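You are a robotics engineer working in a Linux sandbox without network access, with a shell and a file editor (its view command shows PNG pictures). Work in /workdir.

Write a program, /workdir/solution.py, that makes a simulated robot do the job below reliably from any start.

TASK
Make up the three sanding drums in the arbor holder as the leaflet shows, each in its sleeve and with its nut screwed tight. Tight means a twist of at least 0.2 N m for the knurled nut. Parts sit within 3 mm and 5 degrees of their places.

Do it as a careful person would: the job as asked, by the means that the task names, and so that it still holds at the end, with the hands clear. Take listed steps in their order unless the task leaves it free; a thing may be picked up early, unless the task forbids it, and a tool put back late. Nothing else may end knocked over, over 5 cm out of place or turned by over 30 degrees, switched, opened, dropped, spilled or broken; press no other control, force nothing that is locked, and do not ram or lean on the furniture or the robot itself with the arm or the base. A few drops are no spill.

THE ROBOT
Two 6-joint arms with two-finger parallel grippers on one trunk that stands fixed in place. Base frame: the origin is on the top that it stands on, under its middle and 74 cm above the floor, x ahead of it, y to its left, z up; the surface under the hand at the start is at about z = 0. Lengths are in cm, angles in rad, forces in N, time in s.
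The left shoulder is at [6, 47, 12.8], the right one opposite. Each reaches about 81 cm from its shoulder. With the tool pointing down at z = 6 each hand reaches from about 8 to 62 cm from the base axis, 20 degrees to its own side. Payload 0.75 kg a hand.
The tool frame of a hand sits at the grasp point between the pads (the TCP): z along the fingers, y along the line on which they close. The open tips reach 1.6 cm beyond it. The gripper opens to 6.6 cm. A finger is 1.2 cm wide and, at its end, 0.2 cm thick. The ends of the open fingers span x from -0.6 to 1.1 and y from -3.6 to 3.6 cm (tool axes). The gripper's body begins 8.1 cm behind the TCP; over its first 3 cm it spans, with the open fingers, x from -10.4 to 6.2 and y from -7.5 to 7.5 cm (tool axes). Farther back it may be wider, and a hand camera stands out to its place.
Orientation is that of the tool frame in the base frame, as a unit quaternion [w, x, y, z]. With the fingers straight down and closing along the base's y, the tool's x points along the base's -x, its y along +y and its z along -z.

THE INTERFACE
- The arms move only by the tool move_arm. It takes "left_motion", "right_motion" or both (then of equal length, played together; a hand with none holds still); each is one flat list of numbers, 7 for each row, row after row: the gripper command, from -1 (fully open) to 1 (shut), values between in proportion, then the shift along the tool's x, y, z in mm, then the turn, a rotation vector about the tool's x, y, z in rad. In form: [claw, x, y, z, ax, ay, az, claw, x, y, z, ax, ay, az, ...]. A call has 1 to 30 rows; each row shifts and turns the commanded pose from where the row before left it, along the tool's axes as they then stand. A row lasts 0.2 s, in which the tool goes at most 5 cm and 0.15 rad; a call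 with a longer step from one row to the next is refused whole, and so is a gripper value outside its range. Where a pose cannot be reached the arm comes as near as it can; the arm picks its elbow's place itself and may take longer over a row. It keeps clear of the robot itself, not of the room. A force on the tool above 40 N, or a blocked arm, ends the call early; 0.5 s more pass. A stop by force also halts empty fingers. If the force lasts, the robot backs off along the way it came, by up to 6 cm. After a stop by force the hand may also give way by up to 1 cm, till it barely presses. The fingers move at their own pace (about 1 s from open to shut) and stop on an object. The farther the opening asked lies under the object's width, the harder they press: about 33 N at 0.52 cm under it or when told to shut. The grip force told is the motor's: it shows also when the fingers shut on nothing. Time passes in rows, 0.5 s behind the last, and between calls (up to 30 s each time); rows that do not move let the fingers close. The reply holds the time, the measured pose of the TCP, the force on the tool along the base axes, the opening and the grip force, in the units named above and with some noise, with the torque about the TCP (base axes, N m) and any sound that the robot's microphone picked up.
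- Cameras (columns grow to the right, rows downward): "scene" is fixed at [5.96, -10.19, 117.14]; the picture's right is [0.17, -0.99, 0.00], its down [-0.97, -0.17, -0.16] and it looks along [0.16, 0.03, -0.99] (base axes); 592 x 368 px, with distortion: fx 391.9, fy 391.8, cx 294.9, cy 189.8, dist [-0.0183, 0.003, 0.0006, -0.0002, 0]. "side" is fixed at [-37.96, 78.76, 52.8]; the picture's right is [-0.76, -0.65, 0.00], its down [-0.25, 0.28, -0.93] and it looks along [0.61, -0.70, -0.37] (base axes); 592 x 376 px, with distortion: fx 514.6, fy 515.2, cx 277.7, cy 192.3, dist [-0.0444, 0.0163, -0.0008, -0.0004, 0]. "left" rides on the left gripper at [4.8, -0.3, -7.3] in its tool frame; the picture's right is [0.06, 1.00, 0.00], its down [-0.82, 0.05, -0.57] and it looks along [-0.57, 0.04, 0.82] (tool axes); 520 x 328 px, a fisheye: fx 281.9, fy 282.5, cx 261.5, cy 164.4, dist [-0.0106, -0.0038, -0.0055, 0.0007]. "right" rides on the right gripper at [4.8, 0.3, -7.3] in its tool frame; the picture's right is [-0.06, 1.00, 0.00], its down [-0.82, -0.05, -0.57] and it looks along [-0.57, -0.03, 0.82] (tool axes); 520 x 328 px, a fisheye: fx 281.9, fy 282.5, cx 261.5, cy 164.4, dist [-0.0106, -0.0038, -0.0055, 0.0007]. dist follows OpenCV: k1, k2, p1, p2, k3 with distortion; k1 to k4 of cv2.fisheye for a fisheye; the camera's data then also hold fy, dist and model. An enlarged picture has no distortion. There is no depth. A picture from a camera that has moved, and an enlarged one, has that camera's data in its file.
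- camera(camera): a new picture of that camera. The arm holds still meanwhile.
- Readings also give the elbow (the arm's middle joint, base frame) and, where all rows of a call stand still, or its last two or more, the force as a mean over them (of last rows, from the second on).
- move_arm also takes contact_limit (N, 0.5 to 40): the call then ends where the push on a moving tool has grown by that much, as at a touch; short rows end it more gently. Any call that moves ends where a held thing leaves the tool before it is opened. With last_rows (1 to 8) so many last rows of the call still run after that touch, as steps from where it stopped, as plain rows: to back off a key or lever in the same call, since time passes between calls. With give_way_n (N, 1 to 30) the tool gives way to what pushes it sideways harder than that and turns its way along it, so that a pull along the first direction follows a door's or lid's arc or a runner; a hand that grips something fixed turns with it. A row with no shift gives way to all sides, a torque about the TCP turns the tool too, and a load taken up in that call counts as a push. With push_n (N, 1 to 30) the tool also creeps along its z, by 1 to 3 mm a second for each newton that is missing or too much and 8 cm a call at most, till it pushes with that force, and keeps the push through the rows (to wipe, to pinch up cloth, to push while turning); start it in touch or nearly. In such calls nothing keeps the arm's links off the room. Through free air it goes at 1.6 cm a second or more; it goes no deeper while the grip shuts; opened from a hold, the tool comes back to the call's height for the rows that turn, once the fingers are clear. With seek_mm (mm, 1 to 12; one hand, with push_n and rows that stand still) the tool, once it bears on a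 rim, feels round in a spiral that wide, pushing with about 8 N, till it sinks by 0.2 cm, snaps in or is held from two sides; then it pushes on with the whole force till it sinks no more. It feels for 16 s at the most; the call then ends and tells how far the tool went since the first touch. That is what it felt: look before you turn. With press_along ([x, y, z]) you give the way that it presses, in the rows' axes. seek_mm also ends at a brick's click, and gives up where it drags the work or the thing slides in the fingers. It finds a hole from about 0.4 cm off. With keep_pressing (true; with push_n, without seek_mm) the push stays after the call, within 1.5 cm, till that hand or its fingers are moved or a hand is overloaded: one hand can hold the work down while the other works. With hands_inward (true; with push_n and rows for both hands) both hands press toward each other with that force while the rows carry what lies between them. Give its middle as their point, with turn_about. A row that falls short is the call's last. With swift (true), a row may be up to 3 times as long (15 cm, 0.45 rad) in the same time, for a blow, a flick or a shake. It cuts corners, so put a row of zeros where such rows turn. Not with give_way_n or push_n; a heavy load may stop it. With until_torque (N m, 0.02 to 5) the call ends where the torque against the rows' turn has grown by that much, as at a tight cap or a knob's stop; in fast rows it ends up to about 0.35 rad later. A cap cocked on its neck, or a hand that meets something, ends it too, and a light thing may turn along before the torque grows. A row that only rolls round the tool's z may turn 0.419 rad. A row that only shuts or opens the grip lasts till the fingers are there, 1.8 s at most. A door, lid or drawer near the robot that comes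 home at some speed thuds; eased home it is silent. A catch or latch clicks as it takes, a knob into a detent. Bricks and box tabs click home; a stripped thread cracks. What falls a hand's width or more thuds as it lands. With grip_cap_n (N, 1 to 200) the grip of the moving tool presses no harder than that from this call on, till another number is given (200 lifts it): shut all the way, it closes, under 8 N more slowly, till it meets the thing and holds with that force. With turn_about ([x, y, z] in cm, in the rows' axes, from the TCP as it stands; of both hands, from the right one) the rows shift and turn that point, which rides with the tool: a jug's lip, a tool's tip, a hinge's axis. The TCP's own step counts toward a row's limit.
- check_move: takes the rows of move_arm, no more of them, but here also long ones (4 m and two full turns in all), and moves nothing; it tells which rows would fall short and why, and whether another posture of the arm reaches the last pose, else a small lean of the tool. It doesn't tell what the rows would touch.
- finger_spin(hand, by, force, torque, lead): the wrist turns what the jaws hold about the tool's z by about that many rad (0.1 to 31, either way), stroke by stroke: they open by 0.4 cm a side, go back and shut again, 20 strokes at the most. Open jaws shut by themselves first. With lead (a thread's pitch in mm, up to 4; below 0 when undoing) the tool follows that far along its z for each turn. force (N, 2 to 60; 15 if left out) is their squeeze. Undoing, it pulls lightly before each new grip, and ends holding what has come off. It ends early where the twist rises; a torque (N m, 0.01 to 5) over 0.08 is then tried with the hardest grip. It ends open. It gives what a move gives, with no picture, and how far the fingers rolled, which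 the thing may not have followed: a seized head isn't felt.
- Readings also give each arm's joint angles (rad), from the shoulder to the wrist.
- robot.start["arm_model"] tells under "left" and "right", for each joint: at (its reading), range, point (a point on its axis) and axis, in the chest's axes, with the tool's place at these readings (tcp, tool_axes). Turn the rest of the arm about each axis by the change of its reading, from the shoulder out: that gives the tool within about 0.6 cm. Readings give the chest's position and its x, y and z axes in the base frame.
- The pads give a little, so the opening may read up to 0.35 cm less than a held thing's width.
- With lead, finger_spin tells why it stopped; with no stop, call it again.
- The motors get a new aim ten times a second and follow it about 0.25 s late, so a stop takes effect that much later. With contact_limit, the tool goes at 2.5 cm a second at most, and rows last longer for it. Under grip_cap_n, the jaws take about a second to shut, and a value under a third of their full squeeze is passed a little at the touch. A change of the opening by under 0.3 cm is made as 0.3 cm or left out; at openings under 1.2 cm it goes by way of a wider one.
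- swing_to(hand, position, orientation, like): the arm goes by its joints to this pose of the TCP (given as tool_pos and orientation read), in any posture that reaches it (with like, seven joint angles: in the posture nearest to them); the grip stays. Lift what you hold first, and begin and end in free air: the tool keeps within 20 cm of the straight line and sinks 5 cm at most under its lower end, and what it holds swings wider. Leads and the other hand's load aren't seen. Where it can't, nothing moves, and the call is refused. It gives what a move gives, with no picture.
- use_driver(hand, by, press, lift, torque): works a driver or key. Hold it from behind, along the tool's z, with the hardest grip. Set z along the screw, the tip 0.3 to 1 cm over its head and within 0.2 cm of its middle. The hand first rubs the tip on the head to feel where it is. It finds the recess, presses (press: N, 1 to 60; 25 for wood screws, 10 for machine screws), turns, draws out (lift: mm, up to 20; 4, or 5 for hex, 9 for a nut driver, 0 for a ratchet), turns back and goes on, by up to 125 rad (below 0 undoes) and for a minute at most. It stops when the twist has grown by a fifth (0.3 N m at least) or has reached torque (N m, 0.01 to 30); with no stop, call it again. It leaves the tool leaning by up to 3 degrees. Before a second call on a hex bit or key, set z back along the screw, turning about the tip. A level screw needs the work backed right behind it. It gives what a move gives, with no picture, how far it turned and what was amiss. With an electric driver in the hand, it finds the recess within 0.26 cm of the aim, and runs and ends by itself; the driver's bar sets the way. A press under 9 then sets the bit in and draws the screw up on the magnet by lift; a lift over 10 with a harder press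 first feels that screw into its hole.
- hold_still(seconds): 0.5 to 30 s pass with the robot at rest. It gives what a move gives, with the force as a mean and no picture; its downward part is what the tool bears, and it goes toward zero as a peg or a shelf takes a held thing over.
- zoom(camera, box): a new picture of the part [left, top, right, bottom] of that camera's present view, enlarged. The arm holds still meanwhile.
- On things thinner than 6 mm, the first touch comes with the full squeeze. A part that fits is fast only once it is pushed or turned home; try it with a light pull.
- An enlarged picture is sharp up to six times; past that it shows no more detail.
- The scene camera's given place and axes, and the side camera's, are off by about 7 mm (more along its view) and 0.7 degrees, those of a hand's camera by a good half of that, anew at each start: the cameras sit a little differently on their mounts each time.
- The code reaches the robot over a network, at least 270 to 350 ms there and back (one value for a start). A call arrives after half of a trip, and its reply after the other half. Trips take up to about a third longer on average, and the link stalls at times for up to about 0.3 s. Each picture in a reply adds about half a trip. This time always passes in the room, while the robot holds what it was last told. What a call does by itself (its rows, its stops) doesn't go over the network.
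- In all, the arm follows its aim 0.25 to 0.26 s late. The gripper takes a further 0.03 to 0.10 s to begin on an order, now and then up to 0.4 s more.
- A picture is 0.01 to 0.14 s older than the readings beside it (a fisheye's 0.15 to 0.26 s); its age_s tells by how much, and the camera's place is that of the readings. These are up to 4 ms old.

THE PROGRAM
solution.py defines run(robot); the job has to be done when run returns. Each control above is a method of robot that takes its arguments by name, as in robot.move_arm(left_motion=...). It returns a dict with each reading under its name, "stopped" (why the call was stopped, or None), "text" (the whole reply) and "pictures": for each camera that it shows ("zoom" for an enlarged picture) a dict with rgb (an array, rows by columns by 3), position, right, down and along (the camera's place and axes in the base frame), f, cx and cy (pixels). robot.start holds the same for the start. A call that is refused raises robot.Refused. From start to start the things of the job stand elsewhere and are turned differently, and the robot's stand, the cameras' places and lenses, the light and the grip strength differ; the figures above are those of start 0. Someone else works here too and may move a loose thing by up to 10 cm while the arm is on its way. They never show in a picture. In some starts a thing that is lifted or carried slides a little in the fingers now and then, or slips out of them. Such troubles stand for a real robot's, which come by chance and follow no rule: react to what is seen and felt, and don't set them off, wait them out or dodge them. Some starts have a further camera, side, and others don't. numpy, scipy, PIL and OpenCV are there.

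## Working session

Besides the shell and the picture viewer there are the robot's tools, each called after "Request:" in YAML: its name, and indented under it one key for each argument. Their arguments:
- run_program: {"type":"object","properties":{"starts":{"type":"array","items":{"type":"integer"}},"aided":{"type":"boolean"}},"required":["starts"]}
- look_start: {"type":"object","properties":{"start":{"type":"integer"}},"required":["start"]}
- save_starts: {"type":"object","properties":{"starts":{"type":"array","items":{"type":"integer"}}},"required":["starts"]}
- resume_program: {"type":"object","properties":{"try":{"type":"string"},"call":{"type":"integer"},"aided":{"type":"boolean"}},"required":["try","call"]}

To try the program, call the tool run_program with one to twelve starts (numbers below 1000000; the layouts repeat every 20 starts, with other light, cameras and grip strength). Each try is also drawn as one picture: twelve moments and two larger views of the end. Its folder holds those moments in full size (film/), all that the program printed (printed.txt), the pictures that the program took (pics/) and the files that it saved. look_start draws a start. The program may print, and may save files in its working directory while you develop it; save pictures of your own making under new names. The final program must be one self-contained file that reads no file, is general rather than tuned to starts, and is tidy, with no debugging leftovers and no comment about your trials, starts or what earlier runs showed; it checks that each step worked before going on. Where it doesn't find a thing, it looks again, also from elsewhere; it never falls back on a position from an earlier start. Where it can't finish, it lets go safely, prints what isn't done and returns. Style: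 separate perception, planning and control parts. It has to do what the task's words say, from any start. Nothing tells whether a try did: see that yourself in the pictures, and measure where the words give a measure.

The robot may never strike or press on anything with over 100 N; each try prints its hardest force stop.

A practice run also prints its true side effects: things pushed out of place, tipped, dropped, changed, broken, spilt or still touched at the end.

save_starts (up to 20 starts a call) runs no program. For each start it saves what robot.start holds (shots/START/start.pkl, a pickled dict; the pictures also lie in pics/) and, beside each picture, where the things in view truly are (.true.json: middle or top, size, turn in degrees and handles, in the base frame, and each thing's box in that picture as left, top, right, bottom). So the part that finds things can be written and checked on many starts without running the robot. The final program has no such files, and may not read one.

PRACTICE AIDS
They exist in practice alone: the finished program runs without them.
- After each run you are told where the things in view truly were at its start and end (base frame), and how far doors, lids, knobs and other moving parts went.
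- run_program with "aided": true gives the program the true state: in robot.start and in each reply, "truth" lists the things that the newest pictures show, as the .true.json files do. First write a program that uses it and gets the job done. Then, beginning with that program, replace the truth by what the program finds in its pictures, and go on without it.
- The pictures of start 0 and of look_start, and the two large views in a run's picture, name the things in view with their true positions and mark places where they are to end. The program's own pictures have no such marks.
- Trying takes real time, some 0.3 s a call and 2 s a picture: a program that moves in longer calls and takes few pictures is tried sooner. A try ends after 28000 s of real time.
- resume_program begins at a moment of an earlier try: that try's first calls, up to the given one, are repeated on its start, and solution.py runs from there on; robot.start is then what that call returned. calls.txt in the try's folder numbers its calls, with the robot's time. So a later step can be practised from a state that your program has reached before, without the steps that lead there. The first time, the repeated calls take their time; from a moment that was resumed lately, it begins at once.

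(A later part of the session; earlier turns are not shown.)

View /tmp/d.png

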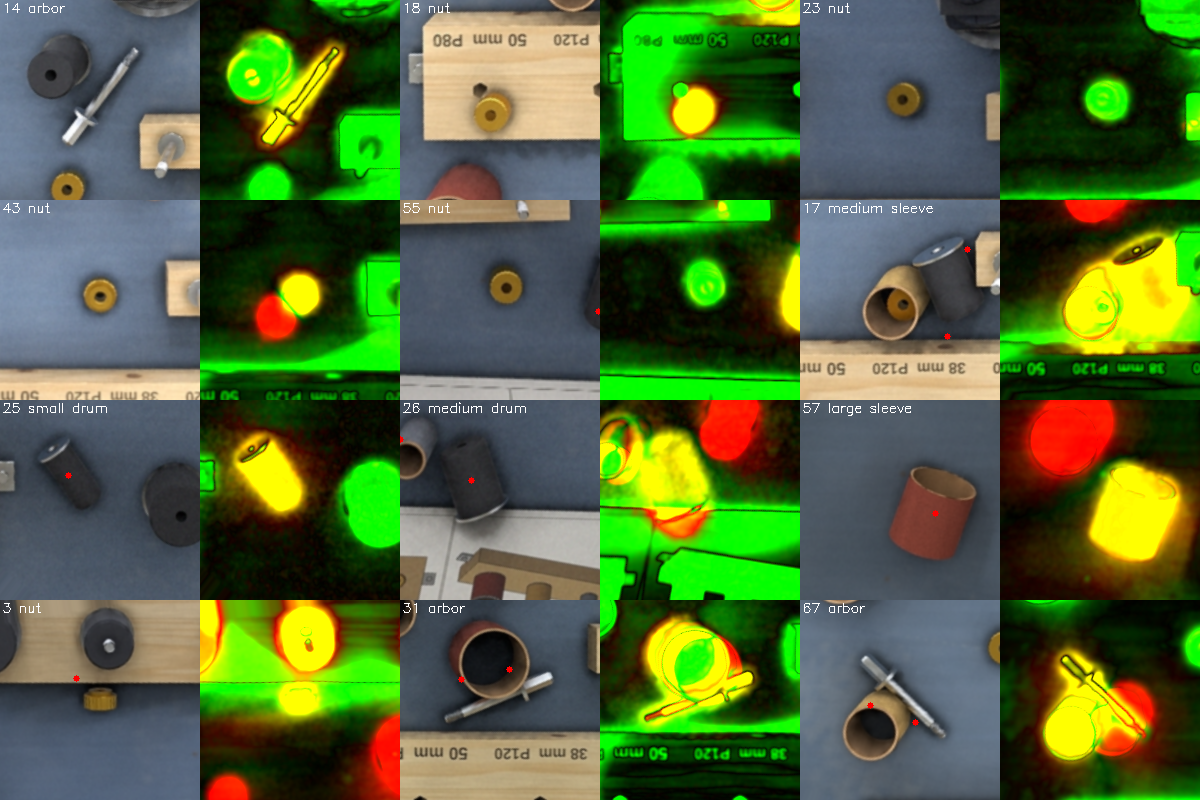

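```bash
cd /workdir && ls && wc -l src/*.py && cat src/a_base.py src/b_shapes.py
```

```text
build.py
cases
dev
mont.py
o.sh
pics
runs
shots
solution.py
src
src_028
src_030
src_old1
src_old2
start0
sum.sh
   132 src/a_base.py
   371 src/b_shapes.py
   316 src/c_vision.py
   143 src/d_arm.py
   184 src/e_survey.py
   352 src/f_plan.py
   246 src/g_hand.py
   542 src/h_job.py
  2286 total
"""Makes up three sanding drums in the arbor holder: arbors, drums, sleeves, nuts.

Lengths are in cm and angles in rad.  The world frame is the base frame as the scene camera
sees it; each arm is calibrated against the holder, which is screwed to the table.
"""
import itertools
import math
from contextlib import suppress
from dataclasses import dataclass, field, replace

import cv2
import numpy as np
from scipy.optimize import least_squares
from scipy.spatial import ConvexHull
from scipy.spatial.transform import Rotation

# ======================================================================================
# Geometry
# ======================================================================================

UP = np.array([0.0, 0.0, 1.0])
SIDES = ('left', 'right')


def rot_x(angle):
    c, s = math.cos(angle), math.sin(angle)
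    return np.array([[1, 0, 0], [0, c, -s], [0, s, c]])


def rot_y(angle):
    c, s = math.cos(angle), math.sin(angle)
    return np.array([[c, 0, s], [0, 1, 0], [-s, 0, c]])


def rot_z(angle):
    c, s = math.cos(angle), math.sin(angle)
    return np.array([[c, -s, 0], [s, c, 0], [0, 0, 1]])


def from_rotvec(vector):
    return cv2.Rodrigues(np.array(vector, float))[0]


def to_rotvec(matrix):
    return Rotation.from_matrix(matrix).as_rotvec()


def unit(vectors):
    return vectors / (np.linalg.norm(vectors, axis=-1, keepdims=True) + 1e-12)


def wrap(angle, period=2 * math.pi):
    return (angle + period / 2) % period - period / 2


def span(half_width, step):
    """Evenly spaced values from -half_width to half_width, zero among them."""
    count = int(round(half_width / step))
    return np.arange(-count, count + 1) * step


class Pose:
    """A rigid transform: position p and axes R."""

    def __init__(self, p=(0, 0, 0), R=None):
        self.p = np.array(p, float)
        self.R = np.eye(3) if R is None else R

    def __matmul__(self, other):
        return Pose(self.p + self.R @ other.p, self.R @ other.R)

    def inverse(self):
        return Pose(-self.p @ self.R, self.R.T)

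    def outer(self, points):
        """Points of this frame, given in the parent frame."""
        return np.asarray(points, float) @ self.R.T + self.p

    def inner(self, points):
        """Points of the parent frame, given in this frame."""
        return (np.asarray(points, float) - self.p) @ self.R

    def shifted(self, shift):
        return Pose(self.p + shift, self.R)

    def raised(self, height):
        return self.shifted(UP * height)

    def nudged(self, step):
        """Moved by a shift and a rotation vector, both along its own axes."""
        return self @ Pose(step[:3], from_rotvec(step[3:]))

    def step_to(self, other):
        """The nudge that leads to another pose."""
        return np.r_[self.inner(other.p), to_rotvec(self.R.T @ other.R)]

    def towards(self, other, share):
        return self.nudged(self.step_to(other) * share)

    @property
    def yaw(self):
        return math.atan2(-self.R[0, 1], self.R[1, 1])

    @property
    def tilt(self):
        return math.acos(min(1.0, max(-1.0, self.R[2, 2])))


class Trouble(Exception):
    """A step did not work out."""


class Impasse(Exception):
    """The job can't go on."""


def flat_pose(x, y, z=0.0, yaw=0.0):
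    return Pose((x, y, z), rot_z(yaw))


def turned_to(pose, yaw):
    """The same place and axis, turned about that axis till its y lies as that of a level frame at this yaw."""
    axis = pose.R[:, 2]
    x = unit(np.cross(rot_z(yaw)[:, 1], axis))
    return Pose(pose.p, np.array([x, np.cross(axis, x), axis]).T)


def hand_down(yaw, pitch=0.0):
    """Tool axes with the fingers down; a pitch leans the fingers away from the camera's side."""
    return rot_z(yaw) @ np.diag([-1.0, 1.0, -1.0]) @ rot_y(-pitch)


# ======================================================================================
# Shapes of the things
# ======================================================================================

ANY_EDGE, WOOD_EDGE, HOLE_EDGE = range(3)


@dataclass
class Outline:
    """Sample points on the edges of a shape, with the way along and out of each edge."""
    points: np.ndarray
    along: np.ndarray
    outward: np.ndarray
    cue: np.ndarray
    group: np.ndarray

    def __getitem__(self, keep):
        return Outline(self.points[keep], self.along[keep], self.outward[keep], self.cue[keep],
                       self.group[keep])


def join(outlines):
    """One outline from several; each keeps a group number of its own."""
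    return Outline(*(np.concatenate([getattr(o, name) for o in outlines])
                     for name in ('points', 'along', 'outward', 'cue')),
                   np.concatenate([np.full(len(o.cue), k) for k, o in enumerate(outlines)]))


def line_edge(start, end, outward, spacing, cue=ANY_EDGE, trim=0.0):
    start, end = np.array(start, float), np.array(end, float)
    count = max(2, int(np.linalg.norm(end - start) / spacing))
    share = trim + (1 - 2 * trim) * (np.arange(count) + 0.5) / count
    return Outline(start + share[:, None] * (end - start), np.tile(unit(end - start), (count, 1)),
                   np.tile(np.array(outward, float), (count, 1)), np.full(count, cue),
                   np.zeros(count, int))


def ring_edge(radius, height, spacing, cue=ANY_EDGE):
    count = max(16, int(2 * math.pi * radius / spacing))
    angle = np.arange(count) * 2 * math.pi / count
    out = np.c_[np.cos(angle), np.sin(angle), np.zeros(count)]
    return Outline(out * radius + UP * height, np.cross(UP, out), out, np.full(count, cue),
                   np.zeros(count, int))


def hexagon(apothem, height, turn=0.0):
    """Corners of a hexagon; unturned, a corner lies on the x axis."""
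    angle = turn + np.arange(7) * math.pi / 3
    radius = apothem / math.cos(math.pi / 6)
    return np.c_[radius * np.cos(angle), radius * np.sin(angle), np.full(7, height)]


class Block:
    """A wooden block, perhaps with hexagonal holes in its top."""

    def __init__(self, low, high, holes=(), apothem=0.0):
        self.low, self.high = np.array(low, float), np.array(high, float)
        self.holes, self.apothem = holes, apothem
        self.spacing = 0.25
        self.hides = Hull(np.array(list(itertools.product(*zip(low, high))))).hides

    def outline(self, eye):
        edges = []
        for axis, sides in itertools.product(range(3), itertools.product((0, 1), repeat=2)):
            start, outward, facing = self.low.copy(), np.zeros(3), []
            for other, side in zip([k for k in range(3) if k != axis], sides):
                start[other] = (self.low, self.high)[side][other]
                outward[other] = 2 * side - 1
                facing.append((eye[other] - start[other]) * outward[other] > 0)
            if facing[0] != facing[1]:
                end = start.copy()
                end[axis] = self.high[axis]
                edges.append(line_edge(start, end, outward, self.spacing, WOOD_EDGE))
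        for y in self.holes:
            corners = hexagon(self.apothem, 0.0)
            for a, b in zip(corners[:-1], corners[1:]):
                centre = np.array([0, y, self.high[2]])
                edges.append(line_edge(centre + a, centre + b, a + b, 0.2, HOLE_EDGE, 0.15))
        return join(edges)

    def distance(self, points):
        beyond = np.maximum(self.low - points, points - self.high)
        return np.linalg.norm(np.maximum(beyond, 0), axis=-1) + np.minimum(beyond.max(-1), 0)


class Turned:
    """A solid of revolution about z, with its foot at z = 0.

    profile: (height, radius) from the foot up; bore: the radius of a hole through it;
    rings: the (height, radius) of edges that show; under: of those that show from below alone;
    walls: (from, to, radius) of outlines that show; roughness: how wavy its edges are.
    """

    def __init__(self, profile, bore=-1.0, rings=(), under=(), walls=(), spacing=0.1, roughness=0.0):
        self.heights, self.radii = np.array(profile, float).T
        self.bore, self.rings, self.under, self.walls = bore, rings, under, walls
        self.spacing, self.roughness = spacing, roughness
        self.height, self.radius = self.heights[-1], self.radii.max()
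        self.middle = UP * self.height / 2
        self.surface = np.array([rot_z(k * math.pi / 4) @ (r, 0, z) for k in range(8) for z, r in profile])

    def resting(self, tilt):
        """The pose in which it rests on z = 0 at a tilt, with its middle over the origin."""
        pose = Pose(R=rot_y(tilt)) @ Pose(-self.middle)
        return pose.raised(-pose.outer(self.surface)[:, 2].min())

    def lying(self):
        return min((self.resting(math.pi / 2 + slope) for slope in span(0.15, 0.005)),
                   key=lambda pose: pose.outer(self.middle)[2])

    def outline(self, eye):
        rings = [*self.rings, *(ring for ring in self.under if eye[2] < ring[0])]
        outline = join([ring_edge(radius, height, self.spacing) for height, radius in rings] + self.straight_edges(eye))
        return outline[~self.hides(eye, outline.points)]

    def straight_edges(self, eye):
        edges, bearing, away = [], math.atan2(eye[1], eye[0]), math.hypot(eye[0], eye[1])
        for (low, high, radius), side in itertools.product(self.walls, (-1, 1)):
            if away > radius * 1.05:
                out = rot_z(bearing + side * math.acos(radius / away))[:, 0]
                edges.append(line_edge(out * radius + UP * low, out * radius + UP * high, out,
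                                       self.spacing))
        return edges

    def hides(self, eye, points, margin=-0.02):
        """Which of the points lie behind the solid, seen from the eye."""
        way = unit(eye - points)
        middle = np.maximum(np.sum((self.middle - points) * way, axis=1), 0)
        extent = math.hypot(self.height / 2, self.radius) + max(0.3, margin)
        near = np.linalg.norm(points + middle[:, None] * way - self.middle, axis=1) < extent + margin
        if near.any():
            first, last = np.maximum(middle[near, None] - extent, 0.05), middle[near, None] + extent
            travel = first + np.linspace(0, 1, 90) ** 1.5 * (last - first)
            probes = points[near, None] + travel[..., None] * way[near, None]
            z, r = probes[..., 2], np.hypot(probes[..., 0], probes[..., 1])
            near[near.copy()] = np.any((z > -margin) & (z < self.height + margin) & (r > self.bore - margin)
                                       & (r < np.interp(z, self.heights, self.radii) + margin), axis=1)
        return near

    def distance(self, points):
        radial = np.hypot(points[..., 0], points[..., 1]) - self.radius
        axial = np.maximum(-points[..., 2], points[..., 2] - self.height)
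        return (np.hypot(np.maximum(radial, 0), np.maximum(axial, 0))
                + np.minimum(np.maximum(radial, axial), 0))


class Squashed:
    """A soft turned part, pressed oval along its y to this share of its width."""

    def __init__(self, shape, share):
        self.shape, self.height, self.roughness = shape, shape.height, shape.roughness
        self.scale = np.array([1.0, share, 1.0])

    def outline(self, eye):
        outline = self.shape.outline(eye / self.scale)
        outline.points *= self.scale
        outline.along *= self.scale
        return outline


class Shank:
    """The hexagonal foot of an arbor, which alone shows how the arbor is turned."""

    @staticmethod
    def outline(eye):
        corners, edges = hexagon(SHANK_APOTHEM, SHANK_BEVEL), []
        normals = unit((corners[:-1] + corners[1:]) * (1, 1, 0))
        facing = normals @ eye > SHANK_APOTHEM
        for k, corner in enumerate(corners[:-1]):
            if facing[k] or facing[k - 1]:
                edges.append(line_edge(corner, corner + UP * (SHANK - SHANK_BEVEL), corner * (1, 1, 0), 0.06))
            if facing[k]:
                edges.append(line_edge(corner, corners[k + 1], normals[k], 0.025, trim=0.1))
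        outline = join(edges)
        return outline[~ARBOR.hides(eye, outline.points, 0.03)]


class Hull:
    """The convex hull of some points."""

    def __init__(self, points):
        faces = ConvexHull(points).equations
        self.normals, self.offsets = faces[:, :3], faces[:, 3]

    def hides(self, eye, points, margin):
        start = points @ self.normals.T + self.offsets - margin
        change = (eye - points) @ self.normals.T
        crossing = -start / np.where(np.abs(change) < 1e-9, 1e-9, change)
        entry = np.where(change < 0, crossing, 0).max(axis=1)
        return np.maximum(entry, 0) < np.where(change >= 0, crossing, 1).min(axis=1)


KINDS = ('arbor', 'drum', 'sleeve', 'nut')
SIZES = ('small', 'medium', 'large')
HOLDER_TOP = 3.16
HOLES = dict(zip(SIZES, (9.5, 0.0, -9.5)))
HOLDER = Block((-5.1, -14, 0.06), (3.9, 14, HOLDER_TOP), tuple(HOLES.values()), 0.522)
RACK = Block((-1.8, -8, 0), (1.8, 8, 2.8))
RACK_SLOTS = [Pose((0, y, 0.4)) for y in (5.5, 0.0, -5.5)]
LEAFLET = Block((0, -21, 0), (8, 21, 29.8))
LEAFLET_LEAN = 0.47

SHANK, SHANK_APOTHEM, SHANK_BEVEL = 2.4, 0.5, 0.2
COLLAR_TOP, ARBOR_HEIGHT, SHAFT_RADIUS = 2.7, 9.2, 0.4
DRUM_HEIGHT, FLANGE, SLEEVE_HEIGHT, NUT_HEIGHT = 5.3, 0.2, 5.0, 1.4
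DRUM_RADII = dict(zip(SIZES, (1.25, 1.9, 2.5)))


def drum_shape(radius):
    flange, shoulder, top, bore = radius + 0.245, DRUM_HEIGHT - 0.3, radius - 0.2, 0.44
    return Turned([(0, flange), (FLANGE, flange), (FLANGE, radius), (shoulder, radius), (DRUM_HEIGHT, top)], bore,
                  [(FLANGE, flange), (FLANGE, radius), (shoulder, radius), (DRUM_HEIGHT, top), (DRUM_HEIGHT, bore)],
                  [(0, flange), (0, bore)], [(FLANGE, shoulder, radius)], 0.1)


def sleeve_shape(radius):
    inner, outer = radius + 0.04, radius + 0.247
    return Turned([(0, outer), (SLEEVE_HEIGHT, outer)], inner,
                  [(0, outer), (SLEEVE_HEIGHT, outer), (SLEEVE_HEIGHT, inner)],
                  [(0, inner)], [(0, SLEEVE_HEIGHT, outer)], 0.12)


ARBOR = Turned([(0, 0.4), (SHANK_BEVEL, 0.48), (SHANK, 0.48), (SHANK, 1.1), (2.66, 1.1), (2.66, SHAFT_RADIUS),
                (8.92, SHAFT_RADIUS), (9.04, 0.31), (ARBOR_HEIGHT, 0.3)], -1.0,
               [(2.67, 1.095), (COLLAR_TOP, SHAFT_RADIUS), (7.757, SHAFT_RADIUS), (ARBOR_HEIGHT, 0.3)],
               [(SHANK, 1.095)], [(COLLAR_TOP, 8.9, SHAFT_RADIUS)], 0.05)
DRUMS = {size: drum_shape(radius) for size, radius in DRUM_RADII.items()}
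SLEEVES = {size: sleeve_shape(radius) for size, radius in DRUM_RADII.items()}
NUT = Turned([(0, 0.95), (0.4, 0.95), (0.4, 1.3), (1.33, 1.3), (NUT_HEIGHT, 1.23)], 0.435,
             [(0, 0.95), (0.4, 1.31), (NUT_HEIGHT, 1.23), (NUT_HEIGHT, 0.435)],
             [(0, 0.435), (0.4, 0.95)], [(0.4, 1.3, 1.31)], 0.07, 0.08)
CORES = {SLEEVES[size]: DRUMS[size] for size in SIZES}

# How far a part goes in or on, from where it meets what takes it; a nut, till it rests on its thread.
LEAD_IN = {'arbor': SHANK, 'drum': ARBOR_HEIGHT - COLLAR_TOP, 'sleeve': DRUM_HEIGHT - FLANGE, 'nut': 0.48}
THREAD_START, THREAD_LEAD = 0.72, 0.125
SEAT_PLAY = 0.25

MAST = (Turned([(0, 5.2), (5, 5.2)]), Turned([(0, 4.2), (70, 4.2)]))
ARM_BASE = Turned([(0, 10), (9, 10)])

# The gripper in its tool frame.  A finger, by sections: z, x from, x to, inner face, outer face.
FULL_GAP, FINGERTIPS = 6.6, (0.28, 0, 1.2)
FINGER = np.array([(1.6, -0.2, 0.8, 0, 0.2), (0, -0.5, 1.1, 0.08, 0.9), (-1.5, -0.8, 1.5, 0.16, 1.6),
                   (-4, -1.6, 2.3, 0.35, 2.8), (-6.4, -2.6, 2.6, 0.8, 2.8), (-8.1, -2.6, 2.6, 0.8, 2.8)])
GRIPPER_BLOCKS = [((-2.6, -7.5, -11.5), (2.6, 7.5, -8.1)), ((-10.4, -2.8, -15.5), (-2.6, 2.8, -9)),
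                  ((2.6, -1.6, -10.5), (6.2, 1.6, -7)), ((-3.5, -3.5, -23), (3.5, 3.5, -11.5))]


def finger_points(gap, side, sections=FINGER):
    return np.array([(x, side * (gap / 2 + y), z) for z, x0, x1, y0, y1 in sections
                     for x in (x0, x1) for y in (y0, y1)])


def block_points(low, high, spacing=1.8):
    """Points all over the faces of a box."""
    ticks = [np.linspace(a, b, int((b - a) / spacing) + 2) for a, b in zip(low, high)]
    points = np.stack(np.meshgrid(*ticks), axis=-1).reshape(-1, 3)
    return points[np.any(np.isclose(points, low) | np.isclose(points, high), axis=1)]


@dataclass(eq=False)
class Part:
    """A part of the sets; the pose is that of the middle of its foot, or None while it is missing."""
    kind: str
    size: str
    shape: Turned
    pose: Pose = None
    fitted: bool = False
    tight: bool = False
    last_place: tuple = (0.0, 0.0, 0.0)
    mishaps: list = field(default_factory=list)

    def __str__(self):
        return f'{self.size} {self.kind}'.strip()

    @property
    def fallen(self):
        return self.pose is not None and self.pose.tilt > 0.5

    def lose(self, place):
        self.pose, self.last_place, self.fitted = None, place, False
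        if self.kind in ('arbor', 'nut'):
            self.size = ''


@dataclass
class Berth:
    """A place for a part: its pose there, how deep it goes in or on, and the set that it then belongs to."""
    pose: Pose
    depth: float = 0.0
    size: str = ''

    def height_of(self, pose):
        return pose.p[2] - self.pose.p[2]

    def has(self, pose):
        """Whether a part at this pose is in the berth."""
        return np.linalg.norm(self.pose.inner(pose.p)[:2]) < 0.5 and -1.0 < self.height_of(pose) < SEAT_PLAY + 0.1


class Bench:
    """What is known to stand on the table."""

    def __init__(self):
        self.furniture, self.mast, self.slots = {}, Pose(), []
        self.parts = [part for size in SIZES for part in (
            Part('arbor', '', ARBOR), Part('drum', size, DRUMS[size]),
            Part('sleeve', size, SLEEVES[size]), Part('nut', '', NUT))]

    @property
    def holder(self):
        return self.furniture[HOLDER]

    def furnish(self, holder, rack, leaflet):
        """Takes in the furniture; the arbors are expected in the rack."""
        self.furniture = {HOLDER: holder, RACK: rack, LEAFLET: leaflet}
        self.slots = [Berth(rack @ slot, SHANK) for slot in RACK_SLOTS]
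        for arbor, slot in zip([part for part in self.parts if part.kind == 'arbor'], self.slots):
            arbor.pose = slot.pose

    def note(self, part, pose):
        """Takes in where a part was seen; one that is on its seat is fitted."""
        for berth in self.berths(part):
            if berth.has(pose) and berth.size:
                part.size, part.fitted, part.mishaps = berth.size, True, []
            elif berth.has(pose):
                berth.pose = Pose(pose.p)
        part.pose = pose

    def missing(self):
        return [part for part in self.parts if part.pose is None]

    def solids(self, without=()):
        return (list(self.furniture.items()) + [(shape, self.mast) for shape in MAST]
                + [(part.shape, part.pose) for part in self.parts if part.pose and part not in without])

    def clearance(self, points, without=()):
        """How far points are from all that stands on the table."""
        return np.min([shape.distance(pose.inner(points)) for shape, pose in self.solids(without)], axis=0)

    def depth_of(self, part):
        """How far a part must be lifted to come out of, or off, what it stands in or on."""
        heights = np.arange(0, 9, 0.1)
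        return heights[np.argmax(self.clearance(part.pose.p + heights[:, None] * UP, [part]) > 0)]

    def stack(self, size):
        return {part.kind: part for part in self.parts if part.fitted and part.size == size}

    def lacking(self, kind):
        """The sizes whose sets still lack this kind of part."""
        return [size for size in SIZES if kind not in self.stack(size)]

    def seat(self, kind, size):
        """Where a part of the set of this size belongs."""
        if kind == 'arbor':
            return self.holder @ Pose((0, HOLES[size], HOLDER_TOP - SHANK))
        height = {'drum': 0.0, 'sleeve': FLANGE, 'nut': DRUM_HEIGHT}[kind]
        return self.stack(size)['arbor'].pose @ Pose(UP * (COLLAR_TOP + height))

    def berth(self, kind, size):
        return Berth(self.seat(kind, size).raised(THREAD_START if kind == 'nut' else 0.0), LEAD_IN[kind], size)

    def free_slots(self, part):
        return [slot for slot in self.slots
                if part.kind == 'arbor' and self.clearance(slot.pose.p + UP * 6, [part]) > 1]

    def berths(self, part):
        """All places off the table that are ready for a part."""
        return self.free_slots(part) + [self.berth(part.kind, size) for size in SIZES if part.size in ('', size)
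                                        and len(self.stack(size)) == KINDS.index(part.kind)]
```

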